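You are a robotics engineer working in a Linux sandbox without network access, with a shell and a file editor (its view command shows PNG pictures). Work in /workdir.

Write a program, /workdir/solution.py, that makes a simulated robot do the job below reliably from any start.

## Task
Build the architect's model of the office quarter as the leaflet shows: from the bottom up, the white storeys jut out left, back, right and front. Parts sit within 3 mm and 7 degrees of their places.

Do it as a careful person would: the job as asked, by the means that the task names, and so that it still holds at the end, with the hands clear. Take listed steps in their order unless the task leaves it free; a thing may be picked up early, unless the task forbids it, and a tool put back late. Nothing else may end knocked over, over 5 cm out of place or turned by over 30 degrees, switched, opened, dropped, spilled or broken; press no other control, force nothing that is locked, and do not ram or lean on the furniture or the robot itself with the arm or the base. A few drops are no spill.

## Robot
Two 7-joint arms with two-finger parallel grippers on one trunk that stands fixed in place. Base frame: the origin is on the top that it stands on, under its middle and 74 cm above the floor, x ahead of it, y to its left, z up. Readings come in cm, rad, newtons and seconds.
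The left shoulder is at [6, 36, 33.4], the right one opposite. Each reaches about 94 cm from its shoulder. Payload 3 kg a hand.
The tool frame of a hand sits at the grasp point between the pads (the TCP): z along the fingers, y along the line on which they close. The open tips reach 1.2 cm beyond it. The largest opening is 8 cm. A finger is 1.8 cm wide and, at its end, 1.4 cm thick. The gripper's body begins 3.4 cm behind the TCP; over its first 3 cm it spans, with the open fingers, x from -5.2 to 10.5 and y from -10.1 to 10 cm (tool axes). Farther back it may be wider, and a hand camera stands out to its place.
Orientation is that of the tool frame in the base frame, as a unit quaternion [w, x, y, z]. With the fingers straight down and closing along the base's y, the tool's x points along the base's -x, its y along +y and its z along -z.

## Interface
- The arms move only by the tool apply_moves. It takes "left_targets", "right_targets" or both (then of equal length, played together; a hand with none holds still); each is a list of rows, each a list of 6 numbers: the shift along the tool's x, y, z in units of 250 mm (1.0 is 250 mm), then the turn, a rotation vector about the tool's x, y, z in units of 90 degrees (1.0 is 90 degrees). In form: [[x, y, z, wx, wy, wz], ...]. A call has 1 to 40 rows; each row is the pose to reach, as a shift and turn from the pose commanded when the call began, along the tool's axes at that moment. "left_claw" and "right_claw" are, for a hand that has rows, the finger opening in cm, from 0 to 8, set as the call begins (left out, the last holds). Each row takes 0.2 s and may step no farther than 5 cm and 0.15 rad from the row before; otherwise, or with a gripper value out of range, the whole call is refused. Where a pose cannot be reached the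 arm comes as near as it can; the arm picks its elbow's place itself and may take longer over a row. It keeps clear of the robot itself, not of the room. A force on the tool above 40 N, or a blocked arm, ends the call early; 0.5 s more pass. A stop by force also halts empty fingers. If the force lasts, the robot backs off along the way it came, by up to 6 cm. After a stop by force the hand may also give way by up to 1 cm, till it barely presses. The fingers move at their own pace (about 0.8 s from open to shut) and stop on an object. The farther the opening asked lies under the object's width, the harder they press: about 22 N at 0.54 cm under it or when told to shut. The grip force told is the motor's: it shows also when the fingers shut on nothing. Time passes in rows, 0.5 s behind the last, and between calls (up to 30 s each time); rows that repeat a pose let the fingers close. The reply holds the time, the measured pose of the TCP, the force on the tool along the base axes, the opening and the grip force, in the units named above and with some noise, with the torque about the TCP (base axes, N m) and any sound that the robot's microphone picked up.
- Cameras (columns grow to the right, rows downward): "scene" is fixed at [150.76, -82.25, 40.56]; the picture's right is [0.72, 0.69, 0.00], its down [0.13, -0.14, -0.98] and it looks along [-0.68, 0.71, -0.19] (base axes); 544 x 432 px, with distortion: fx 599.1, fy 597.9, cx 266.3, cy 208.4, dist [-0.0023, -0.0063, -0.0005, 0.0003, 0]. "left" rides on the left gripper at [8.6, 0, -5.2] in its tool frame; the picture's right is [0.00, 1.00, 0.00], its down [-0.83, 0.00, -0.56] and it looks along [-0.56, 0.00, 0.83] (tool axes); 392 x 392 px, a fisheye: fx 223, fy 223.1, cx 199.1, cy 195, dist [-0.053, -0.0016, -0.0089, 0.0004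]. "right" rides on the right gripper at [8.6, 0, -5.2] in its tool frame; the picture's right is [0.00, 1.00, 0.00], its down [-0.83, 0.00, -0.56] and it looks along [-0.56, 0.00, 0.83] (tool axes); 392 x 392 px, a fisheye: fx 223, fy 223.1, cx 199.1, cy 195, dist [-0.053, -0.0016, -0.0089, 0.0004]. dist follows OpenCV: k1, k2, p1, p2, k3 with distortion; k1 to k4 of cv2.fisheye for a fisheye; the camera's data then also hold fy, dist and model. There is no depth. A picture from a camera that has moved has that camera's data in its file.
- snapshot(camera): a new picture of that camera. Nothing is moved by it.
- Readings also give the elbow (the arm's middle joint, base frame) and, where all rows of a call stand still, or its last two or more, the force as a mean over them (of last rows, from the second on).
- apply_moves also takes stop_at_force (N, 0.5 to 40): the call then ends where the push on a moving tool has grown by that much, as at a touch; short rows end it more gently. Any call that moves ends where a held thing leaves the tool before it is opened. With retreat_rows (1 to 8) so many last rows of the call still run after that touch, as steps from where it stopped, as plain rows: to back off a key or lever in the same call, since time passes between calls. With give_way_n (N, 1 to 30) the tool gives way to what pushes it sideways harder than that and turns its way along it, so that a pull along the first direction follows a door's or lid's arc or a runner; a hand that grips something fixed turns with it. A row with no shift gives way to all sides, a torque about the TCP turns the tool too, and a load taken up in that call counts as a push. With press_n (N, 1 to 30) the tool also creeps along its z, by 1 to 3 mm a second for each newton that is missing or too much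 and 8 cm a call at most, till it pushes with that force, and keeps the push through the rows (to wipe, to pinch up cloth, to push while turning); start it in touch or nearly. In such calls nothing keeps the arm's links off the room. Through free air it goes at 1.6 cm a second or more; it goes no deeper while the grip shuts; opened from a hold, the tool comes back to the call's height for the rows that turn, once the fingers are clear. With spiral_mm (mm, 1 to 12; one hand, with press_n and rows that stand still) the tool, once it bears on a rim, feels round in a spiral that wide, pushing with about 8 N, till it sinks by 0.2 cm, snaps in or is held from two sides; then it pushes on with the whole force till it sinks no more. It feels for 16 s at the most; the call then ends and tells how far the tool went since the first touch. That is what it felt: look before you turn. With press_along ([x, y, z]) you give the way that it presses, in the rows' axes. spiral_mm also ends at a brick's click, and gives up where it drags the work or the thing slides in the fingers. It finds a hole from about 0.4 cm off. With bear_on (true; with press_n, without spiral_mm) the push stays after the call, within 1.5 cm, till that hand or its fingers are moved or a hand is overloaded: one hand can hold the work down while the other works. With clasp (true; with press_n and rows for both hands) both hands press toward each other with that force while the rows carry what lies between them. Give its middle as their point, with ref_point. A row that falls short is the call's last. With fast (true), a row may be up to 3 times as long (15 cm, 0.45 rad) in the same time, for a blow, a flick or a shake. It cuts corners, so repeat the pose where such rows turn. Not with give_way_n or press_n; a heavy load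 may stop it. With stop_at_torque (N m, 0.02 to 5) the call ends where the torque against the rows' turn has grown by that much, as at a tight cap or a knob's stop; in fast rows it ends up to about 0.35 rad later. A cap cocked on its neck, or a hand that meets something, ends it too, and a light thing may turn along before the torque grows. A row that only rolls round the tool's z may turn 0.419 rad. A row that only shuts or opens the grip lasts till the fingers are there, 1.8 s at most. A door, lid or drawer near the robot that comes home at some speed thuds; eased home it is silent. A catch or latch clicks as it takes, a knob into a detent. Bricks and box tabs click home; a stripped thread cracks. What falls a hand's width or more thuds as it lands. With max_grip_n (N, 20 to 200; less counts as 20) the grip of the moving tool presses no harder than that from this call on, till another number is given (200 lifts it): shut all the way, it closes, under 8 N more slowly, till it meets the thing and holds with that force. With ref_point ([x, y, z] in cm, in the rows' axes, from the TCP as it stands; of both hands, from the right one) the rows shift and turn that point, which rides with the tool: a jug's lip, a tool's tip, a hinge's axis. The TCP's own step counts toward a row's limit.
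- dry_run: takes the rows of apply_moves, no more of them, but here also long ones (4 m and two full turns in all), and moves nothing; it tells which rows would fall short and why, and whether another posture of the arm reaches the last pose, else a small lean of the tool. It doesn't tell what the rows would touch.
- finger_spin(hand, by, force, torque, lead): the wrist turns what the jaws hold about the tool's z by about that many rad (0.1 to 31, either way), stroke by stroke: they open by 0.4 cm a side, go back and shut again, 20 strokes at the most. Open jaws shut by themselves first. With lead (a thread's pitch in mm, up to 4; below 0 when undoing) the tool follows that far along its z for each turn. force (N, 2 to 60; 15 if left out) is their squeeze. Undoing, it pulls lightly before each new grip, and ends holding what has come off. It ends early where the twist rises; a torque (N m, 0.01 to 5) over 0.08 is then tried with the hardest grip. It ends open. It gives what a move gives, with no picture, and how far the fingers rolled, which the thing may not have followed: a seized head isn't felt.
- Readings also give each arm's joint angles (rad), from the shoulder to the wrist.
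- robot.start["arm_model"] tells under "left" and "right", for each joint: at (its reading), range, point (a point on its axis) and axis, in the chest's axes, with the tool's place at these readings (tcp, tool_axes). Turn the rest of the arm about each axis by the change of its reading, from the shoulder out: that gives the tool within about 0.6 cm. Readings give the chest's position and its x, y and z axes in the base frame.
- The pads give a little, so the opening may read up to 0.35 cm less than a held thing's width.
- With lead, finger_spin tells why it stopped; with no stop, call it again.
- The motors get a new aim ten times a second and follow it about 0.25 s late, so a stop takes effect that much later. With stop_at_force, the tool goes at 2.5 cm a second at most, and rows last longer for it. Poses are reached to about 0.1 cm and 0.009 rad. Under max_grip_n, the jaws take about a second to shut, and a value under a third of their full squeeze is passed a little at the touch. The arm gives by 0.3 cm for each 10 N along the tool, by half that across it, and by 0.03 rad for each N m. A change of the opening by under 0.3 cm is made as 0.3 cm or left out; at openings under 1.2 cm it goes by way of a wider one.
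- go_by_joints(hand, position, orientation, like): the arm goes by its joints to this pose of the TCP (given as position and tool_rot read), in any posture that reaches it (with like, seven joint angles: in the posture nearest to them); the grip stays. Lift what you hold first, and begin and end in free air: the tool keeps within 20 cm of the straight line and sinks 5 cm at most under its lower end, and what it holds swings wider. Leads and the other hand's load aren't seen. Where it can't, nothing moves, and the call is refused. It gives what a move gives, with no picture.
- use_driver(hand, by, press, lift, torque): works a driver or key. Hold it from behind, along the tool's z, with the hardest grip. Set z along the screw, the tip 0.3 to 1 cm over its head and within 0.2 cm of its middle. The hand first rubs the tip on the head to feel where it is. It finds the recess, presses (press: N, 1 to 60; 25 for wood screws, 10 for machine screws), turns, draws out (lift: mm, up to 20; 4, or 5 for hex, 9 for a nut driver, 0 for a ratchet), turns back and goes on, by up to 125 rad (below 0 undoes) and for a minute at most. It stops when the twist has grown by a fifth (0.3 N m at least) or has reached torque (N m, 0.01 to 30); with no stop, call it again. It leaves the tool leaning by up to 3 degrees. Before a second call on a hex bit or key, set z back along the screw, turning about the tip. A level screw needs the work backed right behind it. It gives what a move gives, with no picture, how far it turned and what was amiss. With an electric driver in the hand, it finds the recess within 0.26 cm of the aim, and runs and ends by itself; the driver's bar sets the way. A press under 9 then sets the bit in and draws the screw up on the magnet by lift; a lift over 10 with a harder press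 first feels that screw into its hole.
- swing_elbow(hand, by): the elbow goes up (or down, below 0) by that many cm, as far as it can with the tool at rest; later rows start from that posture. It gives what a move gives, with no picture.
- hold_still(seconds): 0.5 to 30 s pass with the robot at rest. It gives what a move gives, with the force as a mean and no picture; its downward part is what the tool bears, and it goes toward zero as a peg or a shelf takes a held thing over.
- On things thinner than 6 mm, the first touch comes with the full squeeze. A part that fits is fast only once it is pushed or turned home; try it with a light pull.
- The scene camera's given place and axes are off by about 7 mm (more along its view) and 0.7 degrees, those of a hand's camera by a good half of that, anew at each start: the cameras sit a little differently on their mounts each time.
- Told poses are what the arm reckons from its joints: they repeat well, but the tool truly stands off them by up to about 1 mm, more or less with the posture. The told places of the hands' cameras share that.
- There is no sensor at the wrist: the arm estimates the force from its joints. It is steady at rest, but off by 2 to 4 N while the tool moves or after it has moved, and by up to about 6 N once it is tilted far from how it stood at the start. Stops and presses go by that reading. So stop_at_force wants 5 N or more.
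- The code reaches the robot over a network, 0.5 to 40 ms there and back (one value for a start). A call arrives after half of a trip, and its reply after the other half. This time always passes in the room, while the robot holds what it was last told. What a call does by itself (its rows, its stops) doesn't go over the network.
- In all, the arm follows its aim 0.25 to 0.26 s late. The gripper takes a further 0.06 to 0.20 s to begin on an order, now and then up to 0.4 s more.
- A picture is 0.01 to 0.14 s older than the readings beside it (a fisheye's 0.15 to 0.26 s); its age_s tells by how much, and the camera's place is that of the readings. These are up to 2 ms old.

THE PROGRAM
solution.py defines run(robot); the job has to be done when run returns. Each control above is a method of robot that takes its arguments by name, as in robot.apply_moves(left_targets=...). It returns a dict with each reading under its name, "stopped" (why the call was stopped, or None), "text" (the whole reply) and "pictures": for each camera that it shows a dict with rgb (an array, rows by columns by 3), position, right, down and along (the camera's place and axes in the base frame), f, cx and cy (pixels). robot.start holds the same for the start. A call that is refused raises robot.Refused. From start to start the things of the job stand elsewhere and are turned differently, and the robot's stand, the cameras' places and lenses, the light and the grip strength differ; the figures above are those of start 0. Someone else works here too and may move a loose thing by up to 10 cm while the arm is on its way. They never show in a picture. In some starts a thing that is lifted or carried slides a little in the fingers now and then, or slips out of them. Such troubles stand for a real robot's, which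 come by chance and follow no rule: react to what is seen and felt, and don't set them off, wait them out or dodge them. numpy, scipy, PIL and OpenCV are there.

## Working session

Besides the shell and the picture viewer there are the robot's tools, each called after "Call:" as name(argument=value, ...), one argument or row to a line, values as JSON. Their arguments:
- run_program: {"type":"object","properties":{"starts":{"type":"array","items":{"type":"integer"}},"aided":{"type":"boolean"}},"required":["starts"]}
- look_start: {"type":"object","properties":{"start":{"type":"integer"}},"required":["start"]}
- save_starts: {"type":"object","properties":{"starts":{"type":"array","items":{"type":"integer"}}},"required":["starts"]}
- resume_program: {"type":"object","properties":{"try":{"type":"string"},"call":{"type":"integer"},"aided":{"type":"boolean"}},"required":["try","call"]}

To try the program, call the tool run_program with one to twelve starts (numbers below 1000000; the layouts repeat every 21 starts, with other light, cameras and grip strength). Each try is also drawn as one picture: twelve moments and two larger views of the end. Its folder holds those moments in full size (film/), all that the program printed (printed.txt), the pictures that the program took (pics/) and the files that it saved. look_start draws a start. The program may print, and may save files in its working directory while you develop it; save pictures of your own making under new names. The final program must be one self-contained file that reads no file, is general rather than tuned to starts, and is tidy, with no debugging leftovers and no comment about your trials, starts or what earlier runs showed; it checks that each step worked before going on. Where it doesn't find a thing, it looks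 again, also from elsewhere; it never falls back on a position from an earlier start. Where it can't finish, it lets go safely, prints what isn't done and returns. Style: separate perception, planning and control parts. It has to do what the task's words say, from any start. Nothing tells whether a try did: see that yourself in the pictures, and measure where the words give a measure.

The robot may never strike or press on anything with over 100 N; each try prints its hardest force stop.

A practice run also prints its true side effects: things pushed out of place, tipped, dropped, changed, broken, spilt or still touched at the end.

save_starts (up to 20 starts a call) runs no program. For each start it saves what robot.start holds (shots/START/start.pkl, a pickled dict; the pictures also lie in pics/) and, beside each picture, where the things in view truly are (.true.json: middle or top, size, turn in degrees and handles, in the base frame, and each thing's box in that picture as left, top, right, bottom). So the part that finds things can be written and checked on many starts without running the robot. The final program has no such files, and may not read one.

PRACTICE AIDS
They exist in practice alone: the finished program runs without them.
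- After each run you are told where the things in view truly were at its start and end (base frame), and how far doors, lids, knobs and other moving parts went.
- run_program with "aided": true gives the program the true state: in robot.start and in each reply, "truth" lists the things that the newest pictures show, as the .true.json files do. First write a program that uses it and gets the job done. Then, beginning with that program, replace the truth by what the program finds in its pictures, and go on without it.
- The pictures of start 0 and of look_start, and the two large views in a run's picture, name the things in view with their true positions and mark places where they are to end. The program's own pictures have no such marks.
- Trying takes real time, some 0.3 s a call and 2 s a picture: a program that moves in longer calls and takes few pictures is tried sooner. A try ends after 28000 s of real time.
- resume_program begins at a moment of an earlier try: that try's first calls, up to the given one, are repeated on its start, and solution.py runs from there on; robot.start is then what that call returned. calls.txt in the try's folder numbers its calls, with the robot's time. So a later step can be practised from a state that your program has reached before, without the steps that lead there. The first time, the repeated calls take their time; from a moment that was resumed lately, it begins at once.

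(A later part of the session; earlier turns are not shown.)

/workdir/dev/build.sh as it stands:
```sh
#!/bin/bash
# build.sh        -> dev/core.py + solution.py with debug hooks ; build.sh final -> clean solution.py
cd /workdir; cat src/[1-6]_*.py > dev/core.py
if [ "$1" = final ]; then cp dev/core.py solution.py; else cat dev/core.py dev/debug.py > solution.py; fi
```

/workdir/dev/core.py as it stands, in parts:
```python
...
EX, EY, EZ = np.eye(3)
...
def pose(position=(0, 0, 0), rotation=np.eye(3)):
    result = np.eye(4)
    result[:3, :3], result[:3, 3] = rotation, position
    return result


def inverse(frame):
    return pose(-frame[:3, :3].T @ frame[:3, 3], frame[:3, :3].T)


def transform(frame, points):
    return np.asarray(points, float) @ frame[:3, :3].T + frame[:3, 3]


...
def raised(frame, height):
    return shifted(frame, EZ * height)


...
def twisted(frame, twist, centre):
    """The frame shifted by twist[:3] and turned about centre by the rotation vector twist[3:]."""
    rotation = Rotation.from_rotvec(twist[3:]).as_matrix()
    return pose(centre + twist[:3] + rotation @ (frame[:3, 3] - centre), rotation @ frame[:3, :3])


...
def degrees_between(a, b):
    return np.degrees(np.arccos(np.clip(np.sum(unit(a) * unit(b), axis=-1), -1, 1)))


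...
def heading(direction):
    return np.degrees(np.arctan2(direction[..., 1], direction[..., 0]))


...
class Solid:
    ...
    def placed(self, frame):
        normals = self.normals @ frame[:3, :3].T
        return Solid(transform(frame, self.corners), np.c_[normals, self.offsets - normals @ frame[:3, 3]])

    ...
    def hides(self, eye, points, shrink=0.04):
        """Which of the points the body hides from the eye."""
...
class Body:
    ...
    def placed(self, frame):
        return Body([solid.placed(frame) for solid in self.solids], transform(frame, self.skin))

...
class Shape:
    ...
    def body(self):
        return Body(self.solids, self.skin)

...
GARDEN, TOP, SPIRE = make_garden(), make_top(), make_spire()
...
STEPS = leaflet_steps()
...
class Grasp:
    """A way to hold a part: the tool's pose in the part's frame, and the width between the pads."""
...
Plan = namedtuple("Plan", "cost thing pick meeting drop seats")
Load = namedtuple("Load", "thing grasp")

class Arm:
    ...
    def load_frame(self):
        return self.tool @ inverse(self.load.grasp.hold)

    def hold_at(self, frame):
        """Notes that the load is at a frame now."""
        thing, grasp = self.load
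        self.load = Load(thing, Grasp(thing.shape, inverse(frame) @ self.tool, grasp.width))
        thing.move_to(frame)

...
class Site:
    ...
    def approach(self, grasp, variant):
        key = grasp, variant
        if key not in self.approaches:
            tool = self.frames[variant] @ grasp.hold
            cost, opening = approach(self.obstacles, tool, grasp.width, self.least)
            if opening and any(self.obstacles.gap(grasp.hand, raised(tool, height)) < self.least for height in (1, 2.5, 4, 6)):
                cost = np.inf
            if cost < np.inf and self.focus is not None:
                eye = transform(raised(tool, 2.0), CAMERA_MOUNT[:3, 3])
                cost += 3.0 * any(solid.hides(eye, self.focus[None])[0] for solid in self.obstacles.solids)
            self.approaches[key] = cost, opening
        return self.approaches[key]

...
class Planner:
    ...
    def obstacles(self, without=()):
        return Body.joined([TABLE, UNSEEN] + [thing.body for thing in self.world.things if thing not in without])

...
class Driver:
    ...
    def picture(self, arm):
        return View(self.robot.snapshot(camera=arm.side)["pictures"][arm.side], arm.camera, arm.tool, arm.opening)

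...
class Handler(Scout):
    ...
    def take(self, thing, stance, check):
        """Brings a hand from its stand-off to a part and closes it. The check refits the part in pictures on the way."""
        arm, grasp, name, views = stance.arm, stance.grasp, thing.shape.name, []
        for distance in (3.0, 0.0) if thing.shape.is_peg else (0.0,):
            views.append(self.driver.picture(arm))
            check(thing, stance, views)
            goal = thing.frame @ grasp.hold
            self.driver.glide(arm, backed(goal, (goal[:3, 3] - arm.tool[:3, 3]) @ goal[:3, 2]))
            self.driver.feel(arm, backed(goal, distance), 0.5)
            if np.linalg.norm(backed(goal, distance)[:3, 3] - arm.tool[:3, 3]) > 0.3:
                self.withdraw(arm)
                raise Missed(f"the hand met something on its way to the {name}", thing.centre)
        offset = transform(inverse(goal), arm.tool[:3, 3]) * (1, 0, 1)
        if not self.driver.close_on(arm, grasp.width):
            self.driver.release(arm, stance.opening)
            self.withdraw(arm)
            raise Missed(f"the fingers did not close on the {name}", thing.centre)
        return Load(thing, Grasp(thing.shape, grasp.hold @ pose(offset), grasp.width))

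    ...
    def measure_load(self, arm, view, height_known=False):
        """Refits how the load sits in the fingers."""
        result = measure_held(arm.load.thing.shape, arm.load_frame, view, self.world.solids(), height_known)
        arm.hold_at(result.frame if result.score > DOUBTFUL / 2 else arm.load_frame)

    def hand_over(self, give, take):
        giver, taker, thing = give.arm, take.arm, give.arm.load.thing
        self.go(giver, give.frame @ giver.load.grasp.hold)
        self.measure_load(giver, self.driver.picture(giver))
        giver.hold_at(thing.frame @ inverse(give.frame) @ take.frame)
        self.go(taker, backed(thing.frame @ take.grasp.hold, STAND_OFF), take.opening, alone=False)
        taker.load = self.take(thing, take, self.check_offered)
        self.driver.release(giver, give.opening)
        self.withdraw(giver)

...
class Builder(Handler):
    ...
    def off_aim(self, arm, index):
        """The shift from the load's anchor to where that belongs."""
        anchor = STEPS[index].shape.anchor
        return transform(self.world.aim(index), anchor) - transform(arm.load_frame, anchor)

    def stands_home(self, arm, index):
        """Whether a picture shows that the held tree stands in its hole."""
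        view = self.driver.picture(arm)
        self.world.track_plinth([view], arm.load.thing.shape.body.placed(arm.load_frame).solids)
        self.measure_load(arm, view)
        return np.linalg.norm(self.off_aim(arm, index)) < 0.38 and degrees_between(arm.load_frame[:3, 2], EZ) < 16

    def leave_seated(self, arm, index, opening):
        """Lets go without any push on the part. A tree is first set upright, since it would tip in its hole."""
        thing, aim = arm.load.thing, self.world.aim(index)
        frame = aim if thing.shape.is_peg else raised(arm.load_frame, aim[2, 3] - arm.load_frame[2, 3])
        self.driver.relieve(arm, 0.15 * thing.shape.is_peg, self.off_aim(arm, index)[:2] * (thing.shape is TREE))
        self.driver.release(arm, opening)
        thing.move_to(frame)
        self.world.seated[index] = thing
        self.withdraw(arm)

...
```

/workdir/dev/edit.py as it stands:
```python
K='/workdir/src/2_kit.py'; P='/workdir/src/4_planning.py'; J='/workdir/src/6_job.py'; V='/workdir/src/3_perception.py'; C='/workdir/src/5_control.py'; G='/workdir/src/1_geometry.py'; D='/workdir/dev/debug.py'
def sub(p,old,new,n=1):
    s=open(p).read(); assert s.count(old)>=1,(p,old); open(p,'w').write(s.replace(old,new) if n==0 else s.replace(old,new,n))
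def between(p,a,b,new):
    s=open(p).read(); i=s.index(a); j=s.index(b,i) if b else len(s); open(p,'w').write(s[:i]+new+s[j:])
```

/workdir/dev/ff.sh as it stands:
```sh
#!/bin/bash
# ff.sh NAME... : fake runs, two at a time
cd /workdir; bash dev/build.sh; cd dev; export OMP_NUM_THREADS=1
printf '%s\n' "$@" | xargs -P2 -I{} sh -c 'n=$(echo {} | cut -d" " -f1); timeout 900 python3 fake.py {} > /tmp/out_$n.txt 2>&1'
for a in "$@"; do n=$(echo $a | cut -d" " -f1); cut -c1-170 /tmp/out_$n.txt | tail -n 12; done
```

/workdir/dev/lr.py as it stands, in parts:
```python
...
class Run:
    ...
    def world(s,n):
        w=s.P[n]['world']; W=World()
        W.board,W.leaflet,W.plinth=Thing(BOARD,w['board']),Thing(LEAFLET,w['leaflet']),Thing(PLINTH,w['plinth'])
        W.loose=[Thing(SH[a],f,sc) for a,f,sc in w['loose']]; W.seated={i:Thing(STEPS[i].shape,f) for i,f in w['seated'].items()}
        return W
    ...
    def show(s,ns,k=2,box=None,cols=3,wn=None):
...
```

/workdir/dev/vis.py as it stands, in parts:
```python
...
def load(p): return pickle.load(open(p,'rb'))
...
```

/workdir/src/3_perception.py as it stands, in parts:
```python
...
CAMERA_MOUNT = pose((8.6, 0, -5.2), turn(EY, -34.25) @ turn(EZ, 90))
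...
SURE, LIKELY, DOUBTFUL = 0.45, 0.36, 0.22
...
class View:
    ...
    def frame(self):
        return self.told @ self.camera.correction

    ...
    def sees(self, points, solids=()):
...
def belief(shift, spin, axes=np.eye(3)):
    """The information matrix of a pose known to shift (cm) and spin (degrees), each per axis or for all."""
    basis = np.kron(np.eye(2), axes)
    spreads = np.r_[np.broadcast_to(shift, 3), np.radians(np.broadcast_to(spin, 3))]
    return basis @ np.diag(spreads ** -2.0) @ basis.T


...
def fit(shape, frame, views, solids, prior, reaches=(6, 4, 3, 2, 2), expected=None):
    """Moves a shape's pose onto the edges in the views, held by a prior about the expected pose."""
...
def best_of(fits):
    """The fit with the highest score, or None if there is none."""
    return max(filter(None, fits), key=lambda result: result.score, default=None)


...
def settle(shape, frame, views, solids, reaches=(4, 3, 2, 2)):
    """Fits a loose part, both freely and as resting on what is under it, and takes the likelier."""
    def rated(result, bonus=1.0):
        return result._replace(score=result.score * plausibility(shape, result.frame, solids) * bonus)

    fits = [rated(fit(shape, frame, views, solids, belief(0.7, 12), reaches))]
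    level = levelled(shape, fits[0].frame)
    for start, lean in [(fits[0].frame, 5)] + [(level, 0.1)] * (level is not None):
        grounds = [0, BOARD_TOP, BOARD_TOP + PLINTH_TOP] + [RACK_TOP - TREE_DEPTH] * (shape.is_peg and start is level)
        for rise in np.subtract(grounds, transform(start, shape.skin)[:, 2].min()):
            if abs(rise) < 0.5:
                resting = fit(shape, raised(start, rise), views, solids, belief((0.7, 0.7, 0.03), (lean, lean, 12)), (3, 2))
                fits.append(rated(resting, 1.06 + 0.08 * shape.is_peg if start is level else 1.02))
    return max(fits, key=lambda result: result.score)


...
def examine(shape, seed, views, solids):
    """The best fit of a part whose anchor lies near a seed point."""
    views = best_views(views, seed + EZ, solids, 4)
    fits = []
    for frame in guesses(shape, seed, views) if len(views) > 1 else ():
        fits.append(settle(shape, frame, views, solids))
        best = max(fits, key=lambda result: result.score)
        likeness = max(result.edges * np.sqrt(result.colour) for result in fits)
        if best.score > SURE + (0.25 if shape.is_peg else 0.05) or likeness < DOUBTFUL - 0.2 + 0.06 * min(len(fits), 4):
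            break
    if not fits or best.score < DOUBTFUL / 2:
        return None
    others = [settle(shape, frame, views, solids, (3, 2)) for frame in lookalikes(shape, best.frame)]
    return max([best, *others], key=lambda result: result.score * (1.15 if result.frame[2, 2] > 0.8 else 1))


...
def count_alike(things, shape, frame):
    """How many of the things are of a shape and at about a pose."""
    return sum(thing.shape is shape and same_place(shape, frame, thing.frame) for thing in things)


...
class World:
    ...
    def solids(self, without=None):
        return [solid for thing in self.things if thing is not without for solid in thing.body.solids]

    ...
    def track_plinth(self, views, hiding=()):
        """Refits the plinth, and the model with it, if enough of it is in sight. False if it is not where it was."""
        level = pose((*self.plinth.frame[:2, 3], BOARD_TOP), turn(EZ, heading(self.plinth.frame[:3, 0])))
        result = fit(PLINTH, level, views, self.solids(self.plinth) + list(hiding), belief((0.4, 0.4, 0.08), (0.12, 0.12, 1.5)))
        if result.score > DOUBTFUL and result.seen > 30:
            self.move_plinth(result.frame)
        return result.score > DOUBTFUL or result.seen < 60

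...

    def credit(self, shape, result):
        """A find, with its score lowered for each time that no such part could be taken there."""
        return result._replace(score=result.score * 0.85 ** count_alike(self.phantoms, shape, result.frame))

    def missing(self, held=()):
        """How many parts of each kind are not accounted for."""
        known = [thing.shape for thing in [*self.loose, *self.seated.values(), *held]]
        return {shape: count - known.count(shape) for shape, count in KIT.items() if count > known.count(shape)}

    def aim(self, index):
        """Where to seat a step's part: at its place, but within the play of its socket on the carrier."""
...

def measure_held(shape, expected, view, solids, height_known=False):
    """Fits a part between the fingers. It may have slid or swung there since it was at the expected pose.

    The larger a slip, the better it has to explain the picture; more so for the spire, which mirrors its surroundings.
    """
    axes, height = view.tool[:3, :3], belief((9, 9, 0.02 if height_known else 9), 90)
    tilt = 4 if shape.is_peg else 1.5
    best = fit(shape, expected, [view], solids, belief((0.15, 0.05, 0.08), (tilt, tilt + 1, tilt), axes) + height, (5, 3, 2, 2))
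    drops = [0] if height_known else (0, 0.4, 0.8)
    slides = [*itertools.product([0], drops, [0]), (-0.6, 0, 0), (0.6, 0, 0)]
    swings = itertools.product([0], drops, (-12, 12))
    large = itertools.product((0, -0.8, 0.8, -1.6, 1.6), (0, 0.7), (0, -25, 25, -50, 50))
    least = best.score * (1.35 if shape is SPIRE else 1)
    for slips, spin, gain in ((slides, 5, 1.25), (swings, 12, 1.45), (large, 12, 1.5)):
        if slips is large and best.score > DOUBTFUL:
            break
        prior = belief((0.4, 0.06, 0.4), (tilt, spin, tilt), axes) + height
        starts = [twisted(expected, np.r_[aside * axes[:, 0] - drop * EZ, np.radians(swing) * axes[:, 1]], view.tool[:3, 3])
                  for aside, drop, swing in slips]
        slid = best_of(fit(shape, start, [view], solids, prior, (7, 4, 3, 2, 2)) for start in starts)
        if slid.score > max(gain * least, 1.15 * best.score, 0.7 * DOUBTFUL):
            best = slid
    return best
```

```bash
cd /workdir; grep -n "^13[01]\b\|^25[0-5]\b" runs/015_start35/calls.txt | cut -c1-400; cd dev; cat > t_x.py <<'EOF'
from lr import *
r=Run('015_start35')
r.show([74,75,76,77],k=2,cols=2)
print(r.P[46]['joints'],r.P[47]['joints'])
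EOF
python3 t_x.py
```

```text
130:130 390.1 s apply_moves
131:131 393.1 s apply_moves
250:250 661.2 s apply_moves
251:251 664.7 s apply_moves
252:252 664.7 s snapshot
253:253 669.1 s apply_moves
254:254 669.1 s snapshot
255:255 679.1 s apply_moves
[-0.237  0.33   0.082  2.337 -0.049  0.478 -1.754] [-0.042  0.375  0.01   2.046 -0.394  0.97  -1.503]
```

View /tmp/a.png

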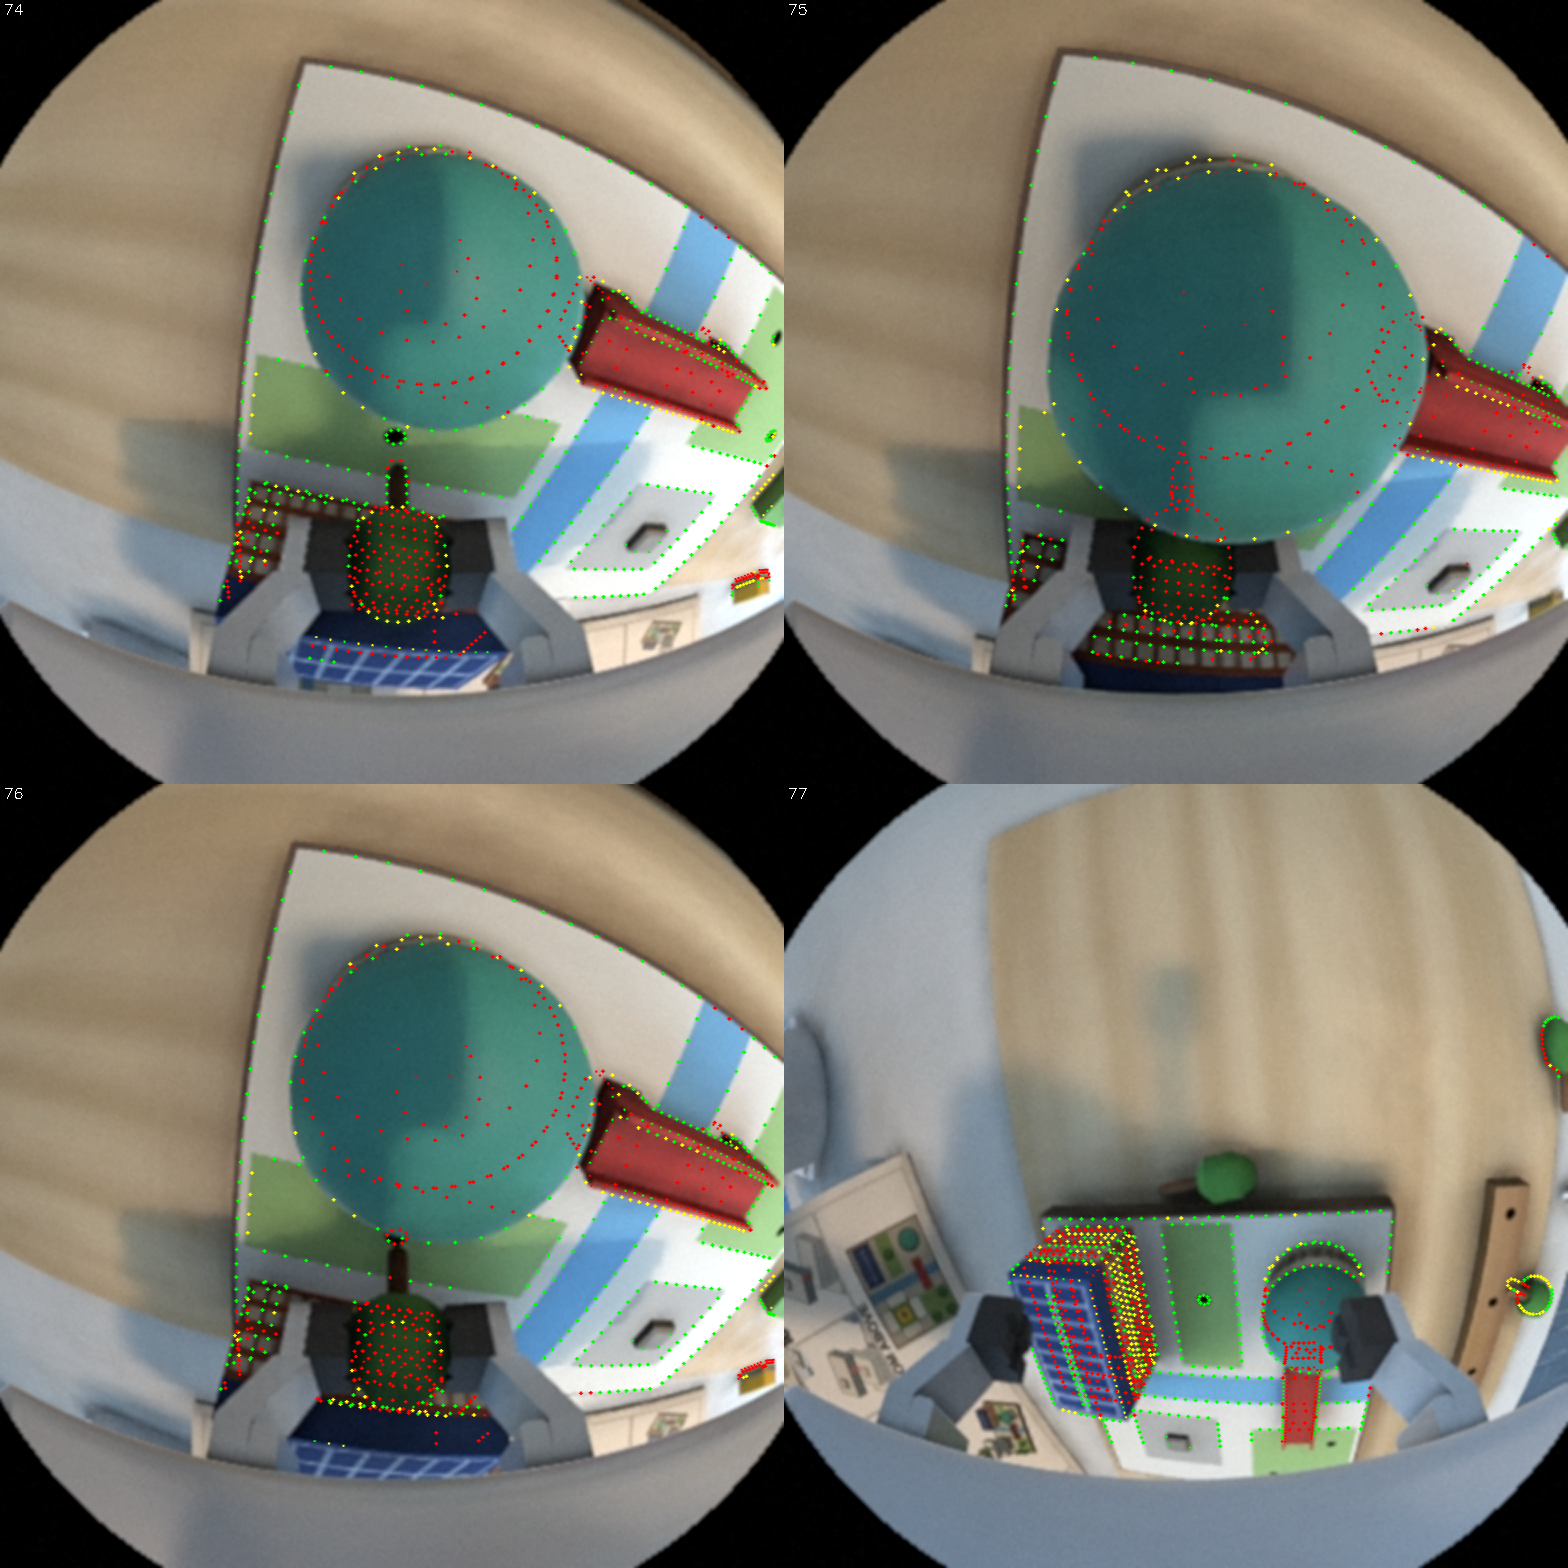

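```bash
cd /workdir/dev; cat > t_x.py <<'EOF'
from lr import *
O=pickle.load(open('/tmp/held.pkl','rb')); print(len(O))
for o in O:
    s=o['score']; e=o['err']
    if s[2]>1.4*max(s[0],1e-3) and s[2]>0.14 or o['exp'][0]>0.45 or o['exp'][1]>10:
        print(o['run'],o['n'],o['shape'][:8],o['caller'][:6],'exp',np.round(o['exp'],1),'scores',np.round(s,2),'errs',np.round(e,1).tolist(),'seen',np.round(o['seen']))
EOF
python3 t_x.py | cut -c1-200 | head -70
```

```text
772
/011_start1 121 spire stands exp [0.1 0.2] scores [0.26 0.28 0.39] errs [[0.1, 0.3], [0.2, 8.8], [1.4, 48.6]] seen [43. 43. 38.]
011_start10 92 lobby bl sight_ exp [0.2 0.8] scores [0.22 0.32 0.32] errs [[0.1, 0.5], [0.1, 0.0], [0.1, 0.0]] seen [96. 96. 96.]
011_start10 147 spire sight_ exp [0.1 0.9] scores [0.27 0.37 0.4 ] errs [[0.1, 0.6], [0.1, 0.1], [0.4, 19.6]] seen [32. 33. 30.]
011_start11 161 spire sight_ exp [0.  0.8] scores [0.26 0.3  0.43] errs [[0.0, 0.5], [0.8, 7.9], [1.3, 46.1]] seen [47. 56. 29.]
011_start11 162 spire stands exp [0.1 0.2] scores [0.23 0.24 0.33] errs [[0.1, 0.5], [0.1, 8.7], [1.9, 49.6]] seen [48. 46. 40.]
/011_start2 39 wing flo sight_ exp [0.3 0.4] scores [0.25 0.57 0.57] errs [[0.3, 1.4], [0.2, 0.2], [0.1, 0.2]] seen [120. 117. 122.]
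/011_start2 97 tree stands exp [ 0.8 44.8] scores [0.09 0.33 0.41] errs [[0.8, 44.7], [0.7, 44.1], [0.4, 6.9]] seen [32. 36. 43.]
/011_start2 104 tree hand_o exp [0.2 2.3] scores [0.22 0.36 0.36] errs [[0.2, 1.1], [0.1, 0.5], [0.1, 0.5]] seen [21. 19. 19.]
/011_start3 137 tree hand_o exp [0.2 2.5] scores [0.2  0.31 0.31] errs [[0.2, 3.8], [0.2, 2.3], [0.2, 2.3]] seen [20. 21. 21.]
/011_start4 217 spire sight_ exp [0.1 0.7] scores [0.28 0.31 0.42] errs [[0.1, 0.9], [0.2, 6.9], [1.2, 47.2]] seen [46. 46. 25.]
012_start12 80 tree sight_ exp [ 0.3 11.7] scores [0.48 0.49 0.48] errs [[0.4, 11.9], [0.2, 3.1], [0.4, 11.9]] seen [35. 37. 35.]
012_start12 81 tree sight_ exp [ 0.4 10.7] scores [0.44 0.47 0.44] errs [[0.4, 10.4], [0.4, 8.8], [0.4, 10.4]] seen [37. 36. 37.]
012_start12 82 tree stands exp [ 0.9 35.6] scores [0.13 0.33 0.33] errs [[0.9, 35.6], [0.4, 26.7], [0.3, 14.0]] seen [23. 25. 25.]
012_start12 83 tree sight_ exp [ 0.4 27.2] scores [0.3  0.38 0.3 ] errs [[0.4, 27.9], [0.3, 13.3], [0.4, 27.9]] seen [42. 37. 42.]
012_start14 42 solar ro sight_ exp [0.7 0.3] scores [0.16 0.55 0.55] errs [[0.7, 0.9], [0.0, 0.4], [0.0, 0.4]] seen [101.  97.  97.]
012_start15 94 tree sight_ exp [0.7 2.7] scores [0.22 0.3  0.3 ] errs [[0.7, 1.9], [0.7, 2.2], [0.9, 46.0]] seen [41. 44. 24.]
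012_start15 95 tree sight_ exp [0.7 0.7] scores [0.28 0.29 0.29] errs [[0.7, 0.7], [0.7, 0.0], [0.7, 0.0]] seen [42. 43. 43.]
012_start15 96 tree sight_ exp [0.7 1. ] scores [0.27 0.29 0.29] errs [[0.7, 0.4], [0.9, 4.0], [1.7, 49.8]] seen [42. 42. 25.]
012_start15 97 tree stands exp [0.7 1.7] scores [0.17 0.22 0.22] errs [[0.7, 2.0], [0.4, 10.5], [1.6, 48.0]] seen [32. 34. 25.]
012_start15 98 tree sight_ exp [ 0.5 10.2] scores [0.25 0.26 0.36] errs [[0.5, 10.2], [0.8, 0.7], [0.2, 6.7]] seen [46. 41. 41.]
012_start15 99 tree stands exp [ 0.5 14.1] scores [0.16 0.16 0.2 ] errs [[0.5, 14.0], [0.4, 13.2], [1.4, 35.3]] seen [38. 38. 30.]
012_start15 110 tree sight_ exp [0.2 6.6] scores [0.22 0.37 0.38] errs [[0.3, 4.6], [0.3, 6.7], [0.5, 16.7]] seen [47. 46. 48.]
012_start15 113 tree sight_ exp [ 0.4 14.9] scores [0.38 0.37 0.38] errs [[0.4, 13.9], [0.4, 12.5], [0.4, 13.9]] seen [45. 45. 45.]
012_start15 114 tree sight_ exp [ 0.5 13.7] scores [0.32 0.32 0.32] errs [[0.5, 13.1], [0.6, 7.0], [0.5, 13.1]] seen [45. 47. 45.]
012_start15 115 tree sight_ exp [ 0.4 12.8] scores [0.36 0.35 0.36] errs [[0.5, 12.8], [0.5, 12.4], [0.5, 12.8]] seen [45. 45. 45.]
012_start15 116 tree sight_ exp [ 1.  41.5] scores [0.1  0.18 0.3 ] errs [[1.0, 41.2], [0.5, 39.0], [0.2, 0.3]] seen [45. 46. 34.]
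012_start15 117 tree stands exp [0.2 0.2] scores [0.27 0.35 0.39] errs [[0.2, 0.4], [0.5, 4.3], [1.0, 27.3]] seen [28. 28. 25.]
012_start15 118 tree sight_ exp [0.5 4.2] scores [0.29 0.34 0.38] errs [[0.5, 4.9], [0.7, 17.6], [0.9, 30.0]] seen [32. 25. 24.]
012_start15 119 tree sight_ exp [ 0.7 17.9] scores [0.33 0.34 0.33] errs [[0.6, 17.9], [1.1, 8.3], [0.6, 17.9]] seen [25. 25. 25.]
012_start15 120 tree sight_ exp [ 0.7 18.8] scores [0.36 0.35 0.36] errs [[0.7, 18.5], [0.7, 18.7], [0.7, 18.5]] seen [24. 25. 24.]
012_start15 121 tree sight_ exp [ 0.8 19.8] scores [0.36 0.37 0.36] errs [[0.8, 19.6], [1.1, 11.7], [0.8, 19.6]] seen [25. 25. 25.]
012_start15 122 tree sight_ exp [ 0.7 19.9] scores [0.33 0.35 0.33] errs [[0.7, 19.9], [1.1, 11.5], [0.7, 19.9]] seen [25. 25. 25.]
012_start15 123 tree sight_ exp [ 0.7 20.7] scores [0.34 0.35 0.34] errs [[0.7, 20.6], [1.1, 12.3], [0.7, 20.6]] seen [25. 25. 25.]
012_start15 124 tree sight_ exp [ 0.8 23.8] scores [0.32 0.34 0.32] errs [[0.8, 23.2], [0.8, 22.8], [0.8, 23.2]] seen [25. 26. 25.]
012_start15 125 tree sight_ exp [ 1.  28.8] scores [0.34 0.34 0.34] errs [[1.0, 27.7], [0.9, 28.2], [1.0, 27.7]] seen [26. 26. 26.]
012_start15 126 tree stands exp [ 1.1 35.7] scores [0.29 0.31 0.31] errs [[1.1, 34.6], [1.1, 35.5], [1.1, 35.5]] seen [26. 26. 26.]
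012_start15 127 tree sight_ exp [ 1.2 35. ] scores [0.31 0.31 0.31] errs [[1.1, 34.8], [1.1, 35.0], [1.1, 34.8]] seen [28. 28. 28.]
012_start15 128 tree stands exp [ 1.2 39.1] scores [0.32 0.31 0.32] errs [[1.2, 38.9], [1.2, 39.2], [1.2, 38.9]] seen [26. 26. 26.]
012_start15 129 tree sight_ exp [ 1.2 38.4] scores [0.27 0.31 0.32] errs [[1.2, 38.3], [1.8, 37.1], [1.3, 14.0]] seen [28. 24. 30.]
012_start15 130 tree stands exp [ 1.2 38.8] scores [0.29 0.31 0.32] errs [[1.2, 38.7], [1.0, 28.4], [0.4, 37.1]] seen [26. 28. 27.]
012_start15 131 tree sight_ exp [ 1.2 38.7] scores [0.29 0.32 0.33] errs [[1.2, 38.6], [1.4, 26.8], [1.3, 13.9]] seen [28. 25. 30.]
012_start15 132 tree stands exp [ 1.2 38.7] scores [0.27 0.29 0.3 ] errs [[1.2, 38.6], [1.4, 27.3], [1.4, 13.5]] seen [26. 25. 30.]
012_start15 133 tree sight_ exp [ 1.3 38.6] scores [0.29 0.33 0.32] errs [[1.3, 38.6], [1.8, 36.8], [2.0, 17.5]] seen [28. 25. 25.]
012_start15 134 tree stands exp [ 1.2 38.9] scores [0.31 0.31 0.31] errs [[1.2, 38.8], [1.2, 38.8], [1.2, 38.8]] seen [26. 26. 26.]
012_start15 176 spire sight_ exp [0.5 1.7] scores [0.39 0.39 0.39] errs [[0.5, 1.9], [0.5, 1.9], [0.5, 1.9]] seen [49. 49. 49.]
012_start15 177 spire sight_ exp [0.5 1.6] scores [0.41 0.41 0.41] errs [[0.5, 1.1], [0.5, 0.9], [0.5, 1.1]] seen [47. 47. 47.]
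012_start16 96 tree stands exp [ 1.2 59.4] scores [0.13 0.15 0.19] errs [[1.2, 59.3], [1.2, 58.6], [0.9, 11.0]] seen [19. 19. 17.]
012_start16 97 tree sight_ exp [ 0.9 10.3] scores [0.22 0.33 0.32] errs [[0.9, 10.1], [0.9, 2.4], [1.3, 41.5]] seen [30. 22. 24.]
012_start16 98 tree stands exp [1.  1.8] scores [0.4  0.41 0.4 ] errs [[0.9, 1.4], [0.9, 1.2], [0.9, 1.4]] seen [22. 22. 22.]
012_start16 120 tree stands exp [0.3 2.9] scores [0.13 0.28 0.31] errs [[0.3, 2.6], [0.1, 8.4], [0.5, 19.9]] seen [24. 24. 22.]
012_start17 127 tree sight_ exp [0.3 0.9] scores [0.24 0.42 0.42] errs [[0.2, 0.9], [0.1, 0.3], [0.1, 0.3]] seen [38. 36. 36.]
012_start19 141 spire sight_ exp [0.1 0.8] scores [0.27 0.27 0.43] errs [[0.0, 0.7], [0.2, 11.9], [1.2, 48.3]] seen [50. 47. 28.]
/012_start3 47 round ha sight_ exp [0.2 0.3] scores [0.27 0.41 0.41] errs [[0.1, 1.6], [0.1, 0.4], [0.1, 0.4]] seen [64. 64. 64.]
/012_start5 115 tree stands exp [0.1 0.9] scores [0.14 0.24 0.29] errs [[0.1, 0.5], [0.4, 9.4], [1.8, 50.6]] seen [26. 27. 22.]
/012_start9 109 spire sight_ exp [ 0.3 16.7] scores [0.41 0.42 0.41] errs [[0.3, 16.1], [0.4, 11.7], [0.3, 16.1]] seen [47. 47. 47.]
/012_start9 110 spire sight_ exp [ 0.4 22.8] scores [0.36 0.39 0.36] errs [[0.4, 22.5], [0.4, 10.7], [0.4, 22.5]] seen [50. 51. 50.]
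/012_start9 111 spire stands exp [ 0.9 69.7] scores [0.25 0.32 0.4 ] errs [[0.9, 67.8], [1.0, 52.3], [0.9, 19.3]] seen [39. 44. 37.]
/012_start9 112 spire sight_ exp [ 0.9 53.1] scores [0.22 0.24 0.38] errs [[0.9, 53.0], [0.8, 62.8], [0.1, 0.9]] seen [59. 56. 53.]
/012_start9 128 spire sight_ exp [0.2 0.9] scores [0.18 0.25 0.34] errs [[0.2, 0.1], [0.8, 0.8], [1.3, 19.5]] seen [55. 53. 52.]
/012_start9 129 spire sight_ exp [0.7 0.9] scores [0.22 0.33 0.37] errs [[0.7, 0.0], [1.1, 9.4], [1.8, 21.3]] seen [52. 57. 49.]
/012_start9 130 spire sight_ exp [ 0.9 12.8] scores [0.31 0.38 0.31] errs [[0.9, 12.7], [1.0, 2.1], [0.9, 12.7]] seen [51. 49. 51.]
/012_start9 131 spire sight_ exp [ 0.9 31.9] scores [0.34 0.43 0.34] errs [[0.9, 31.2], [1.2, 18.1], [0.9, 31.2]] seen [50. 46. 50.]
/012_start9 132 spire sight_ exp [ 1.  32.7] scores [0.33 0.44 0.33] errs [[1.0, 32.1], [1.2, 18.2], [1.0, 32.1]] seen [50. 48. 50.]
/012_start9 133 spire sight_ exp [ 1.  32.6] scores [0.32 0.41 0.32] errs [[1.0, 31.8], [1.2, 17.9], [1.0, 31.8]] seen [50. 49. 50.]
/012_start9 134 spire sight_ exp [ 1.2 59.2] scores [0.34 0.34 0.34] errs [[1.2, 58.7], [1.7, 59.4], [1.2, 58.7]] seen [47. 49. 47.]
/012_start9 135 spire sight_ exp [ 1.4 60.4] scores [0.29 0.37 0.38] errs [[1.4, 60.3], [1.3, 57.4], [0.3, 14.1]] seen [48. 51. 50.]
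/012_start9 136 spire put_do exp [ 1.4 71.8] scores [0.19 0.23 0.23] errs [[1.4, 71.9], [1.3, 58.8], [1.5, 99.0]] seen [49. 46. 37.]
/012_start9 157 spire stands exp [0.1 0.2] scores [0.26 0.28 0.37] errs [[0.1, 0.8], [0.2, 1.5], [1.9, 23.6]] seen [49. 50. 33.]
015_start21 42 wing flo sight_ exp [0.4 0.1] scores [0.24 0.57 0.56] errs [[0.4, 2.9], [0.2, 0.4], [0.2, 0.4]] seen [116. 118. 118.]
```

```bash
cd /workdir; cat dev/seg.sh; grep -n " c13[012] " runs/015_start35/log.txt | cut -c1-260; cd dev; cat > t_x.py <<'EOF'
from lr import *
r=Run('015_start35')
W=r.world(46)
for t in W.loose: print(t.shape.name,t.centre.round(1),round(heading(t.frame[:3,0])))
r.show([46,47],k=2,cols=2,wn=46)
EOF
python3 t_x.py
```

```text
#!/bin/bash
# seg.sh RUN FROMCALL TOCALL : compact log segment
awk -v a=$2 -v b=$3 '/^\[[0-9]+ c/{c=substr($2,2)+0} c>=a && c<=b' /workdir/runs/$1/log.txt | grep -v "stopped: stopped in row.*force on the tool ch" | grep -vE "${4:-zzzz}" | sed -E 's/^\[[0-9]+ /[/; s/ +/ /g; s/-?0\. /0 /g' | cut -c1-${5:-170}
93:[901 c131 p47]    stopped: stopped in row 13 (left hand): the force on the tool changed ..  as was asked; the commanded pose now lies on the row's line, as far along as the tool got
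94:[901 c131 p47]   feel True left to go [ 0.   -0.   -1.47] F [ 0.4 -0.5 -0.9] 
95:[906 c132 p47] TROUBLE the hand met something on its way to the wing floor [57.11 42.54  2.27]
wing floor [68.2 46.9  2.3] -145
wing floor [57.1 42.5  2.3] 86
solar roof [47.2 44.2  1.8] 135
dome [57.3 28.5  2.4] -6
footbridge [39.7 39.4  2.5] 87
tower top [ 36.3 -20.4   1.7] 85
roof garden [48.7 -8.   2.1] 82
tree [70.3  9.   2.5] -172
tree [68.9 30.8  2.1] -175
tree [68.2  0.5  2.1] 33
tree [68.2 17.5  2.3] 59
lobby block [65.3 -8.   2.4] 5
round hall [50.1 28.6  2.4] 9
storey [ 65.5 -19.2   2.5] 90
storey [57.  -7.9  2.5] 90
storey [ 57.5 -19.3   2.5] -90
storey [ 47.2 -22.5   2.5] -67
spire [73.3 23.1  0.8] 88
```

View /tmp/a.png

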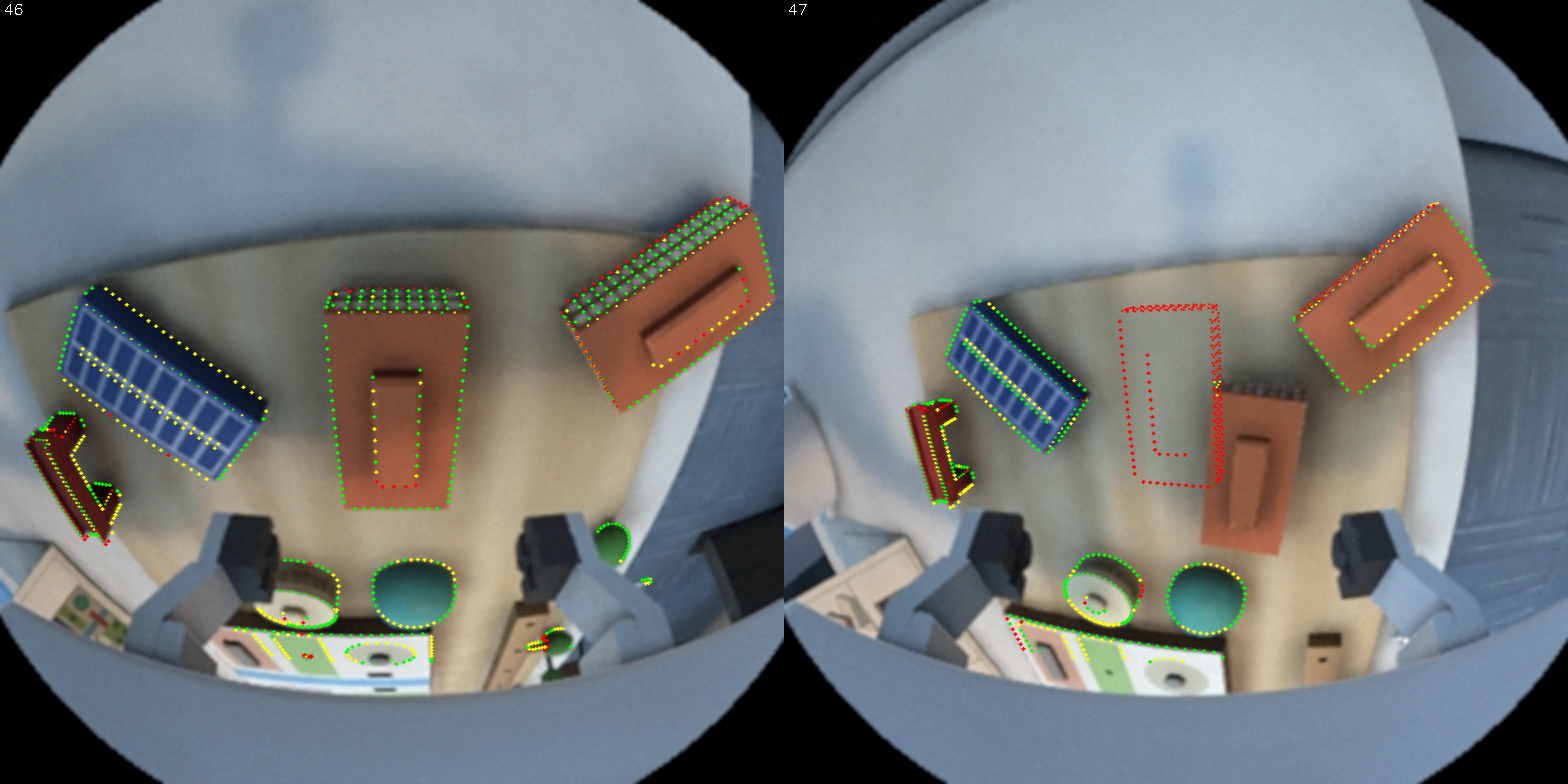

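```bash
cd /workdir/dev; cat > /tmp/e.py <<'EOF'
from edit import *
between(V,'def measure_held',None,'''def measure_held(shape, expected, view, solids, as_taken, height_known=False):
    """Fits a part between the fingers. It may have slid or swung there, or still sit as it was taken.

    The larger a slip, the better it has to explain the picture; more so for the spire, which mirrors its surroundings.
    """
    axes, tilt = view.tool[:3, :3], 4 if shape.is_peg else 1.5

    def best_from(starts, shift, swing, reaches):
        prior = belief(shift, (tilt, swing, tilt), axes) + belief((9, 9, 0.02 if height_known else 9), 90)
        return best_of(fit(shape, start, [view], solids, prior, reaches) for start in starts)

    def slipped(asides, drops, swings):
        return [twisted(expected, np.r_[aside * axes[:, 0] - drop * EZ, np.radians(swing) * axes[:, 1]], view.tool[:3, 3])
                for aside, drop, swing in itertools.product(asides, [0] if height_known else drops, swings)]

    best, first = (best_from([start], (0.15, 0.05, 0.08), tilt + 1, (5, 3, 2, 2)) for start in (expected, as_taken))
    if first.score > 1.1 * best.score and not height_known:
        best = first
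    least = max(best.score, DOUBTFUL / 2) * (1.35 if shape is SPIRE else 1)
    slips = [(slipped([0], (0, 0.4, 0.8), [0]) + slipped((-0.6, 0.6), [0], [0]), 5, 1.25 * least),
             (slipped([0], (0, 0.4, 0.8), (-12, 12)), 12, 1.45 * least),
             (slipped((0, -0.8, 0.8, -1.6, 1.6), (0, 0.7), (0, -25, 25, -50, 50)), 12, max(1.6 * least, LIKELY))]
    for starts, swing, enough in slips[:2 if best.score > DOUBTFUL else 3]:
        slid = best_from(starts, (0.4, 0.06, 0.4), swing, (7, 4, 3, 2, 2))
        if slid.score > max(enough, 1.15 * best.score):
            best = slid
    return best
''')
sub(P,'Load = namedtuple("Load", "thing grasp")','# What a hand holds, with the grasp as it is now and as it was at first.\nLoad = namedtuple("Load", "thing grasp first_grasp")')
sub(P,'''        thing, grasp = self.load
        self.load = Load(thing, Grasp(thing.shape, inverse(frame) @ self.tool, grasp.width))
''','''        thing, grasp, first_grasp = self.load
        self.load = Load(thing, Grasp(thing.shape, inverse(frame) @ self.tool, grasp.width), first_grasp)
''')
sub(J,'''        return Load(thing, Grasp(thing.shape, grasp.hold @ pose(offset), grasp.width))''','''        grasp = Grasp(thing.shape, grasp.hold @ pose(offset), grasp.width)
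        return Load(thing, grasp, grasp)''')
sub(J,'''        result = measure_held(arm.load.thing.shape, arm.load_frame, view, self.world.solids(), height_known)''','''        as_taken = arm.tool @ inverse(arm.load.first_grasp.hold)
        result = measure_held(arm.load.thing.shape, arm.load_frame, view, self.world.solids(), as_taken, height_known)''')
sub(J,'''        giver.hold_at(thing.frame @ inverse(give.frame) @ take.frame)
''','''        giver.hold_at(thing.frame @ inverse(give.frame) @ take.frame)
        giver.load = giver.load._replace(first_grasp=giver.load.grasp)
''')
between(J,'    def stands_home','    def leave_seated','''    def stands_home(self, arm, index):
        """Whether the held tree stands in its hole, as far as a picture shows its trunk."""
        view, world = self.driver.picture(arm), self.world
        world.track_plinth([view], arm.load.thing.shape.body.placed(arm.load_frame).solids)
        trunk = world.aim(index)[:3, 3] + np.outer((0.3, 0.6, 0.9), EZ) + STEPS[index].depth * EZ
        if view.sees(trunk, world.solids()).sum() < 2:
            return True
        self.measure_load(arm, view)
        return np.linalg.norm(self.off_aim(arm, index)) < 0.38 and degrees_between(arm.load_frame[:3, 2], EZ) < 16

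''')
sub(P,'''                eye = transform(raised(tool, 2.0), CAMERA_MOUNT[:3, 3])
                cost += 3.0 * any(solid.hides(eye, self.focus[None])[0] for solid in self.obstacles.solids)''','''                for height, blind_cost in ((2.0, 3.0), (0.0, 0.7)):
                    eye = transform(raised(tool, height), CAMERA_MOUNT[:3, 3])
                    cost += blind_cost * any(solid.hides(eye, self.focus[None])[0] for solid in self.obstacles.solids)''')
between(V,'    def credit(self','    def missing','''    def credit(self, shape, result):
        """A find; unless it is sure, with its score lowered for each time that no such part could be taken there."""
        misses = count_alike(self.phantoms, shape, result.frame) if result.score < SURE else 0
        return result._replace(score=result.score * 0.85 ** misses)

''')
sub(V,'''    return max(fits, key=lambda result: result.score)''','''    return best_of(fits)''',0)
sub(V,'''best = max(fits, key=lambda result: result.score)''','''best = best_of(fits)''')
EOF
PYTHONPATH=. python3 /tmp/e.py; sed -i 's/q\[.load.\]: a.load=Load(Thing(SH\[q\[.load.\]\[0\]\],a.tool@inverse(q\[.load.\]\[1\])),Grasp(SH\[q\[.load.\]\[0\]\],\*q\[.load.\]\[1:\]))/q["load"]: g=Grasp(SH[q["load"][0]],*q["load"][1:]); a.load=Load(Thing(SH[q["load"][0]],a.tool@inverse(q["load"][1])),g,g)/' lr.py; grep -n "Load(" *.py | grep -v core.py; grep -n "Load(" ../src/*; cd ..; bash dev/build.sh; sed -n '/def sees/,/def sample/p' src/3_perception.py
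```

```text
lr.py:24:            if q["load"]: g=Grasp(SH[q["load"][0]],*q["load"][1:]); a.load=Load(Thing(SH[q["load"][0]],a.tool@inverse(q["load"][1])),g,g)
t_plan.py:45:            W.loose.remove(p.thing); a.load=Load(p.thing,p.pick.grasp); a.opening=p.pick.grasp.width; put(a,raised(p.pick.frame@p.pick.grasp.hold,3.5))
t_plan.py:48:                put(o,tk.frame@tk.grasp.hold); o.load=Load(p.thing,tk.grasp); o.opening=tk.grasp.width; a.load=None; put(a,backed(a.tool,STAND_OFF)); go(PL,a,a.parking); a=o
../src/4_planning.py:176:        self.load = Load(thing, Grasp(thing.shape, inverse(frame) @ self.tool, grasp.width), first_grasp)
../src/6_job.py:200:        return Load(thing, grasp, grasp)
    def sees(self, points, solids=()):
        seen = self.covers(self.project(points))
        if seen.any():
            eye, middle = self.eye, points.mean(0)
            spread, ray = np.linalg.norm(points - middle, axis=1).max(), middle - eye
            solids = [*self.blockers, *solids]
            offsets = np.array([solid.centre for solid in solids]) - eye
            aside = np.linalg.norm(offsets - np.clip(offsets @ ray / (ray @ ray), 0, 1)[:, None] * ray, axis=1)
            for solid, gap in zip(solids, aside):
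                if gap < solid.radius + spread:
                    seen &= ~solid.hides(eye, points)
        return seen

    @staticmethod
    def sample(image, pixels):
```

```bash
cd /workdir/dev; bash ff.sh 008_start8 "009_start1 move=[1,7] slip=[3,9]" 2>&1 | cut -c1-220 | tail -30
```

```text
The model is built.
163 s, 438 calls, 115 pictures
008_start8 seated 18 sim time 814
upper wing floor: the wing floor is not where it was.
FAKE t225 slips solar roof
FAKE t225 DROP solar roof 0.9
solar roof: the solar roof slipped out of the fingers.
FAKE t346 moves tree [-2.65 -2.58  0.89]
tree 1: the tree is not where it was.
FAKE t418 slips tree
FAKE t418 DROP tree 0.9
tree 2: the tree slipped out of the fingers.
The model is built.
166 s, 468 calls, 129 pictures
009_start1 seated 18 sim time 873
```

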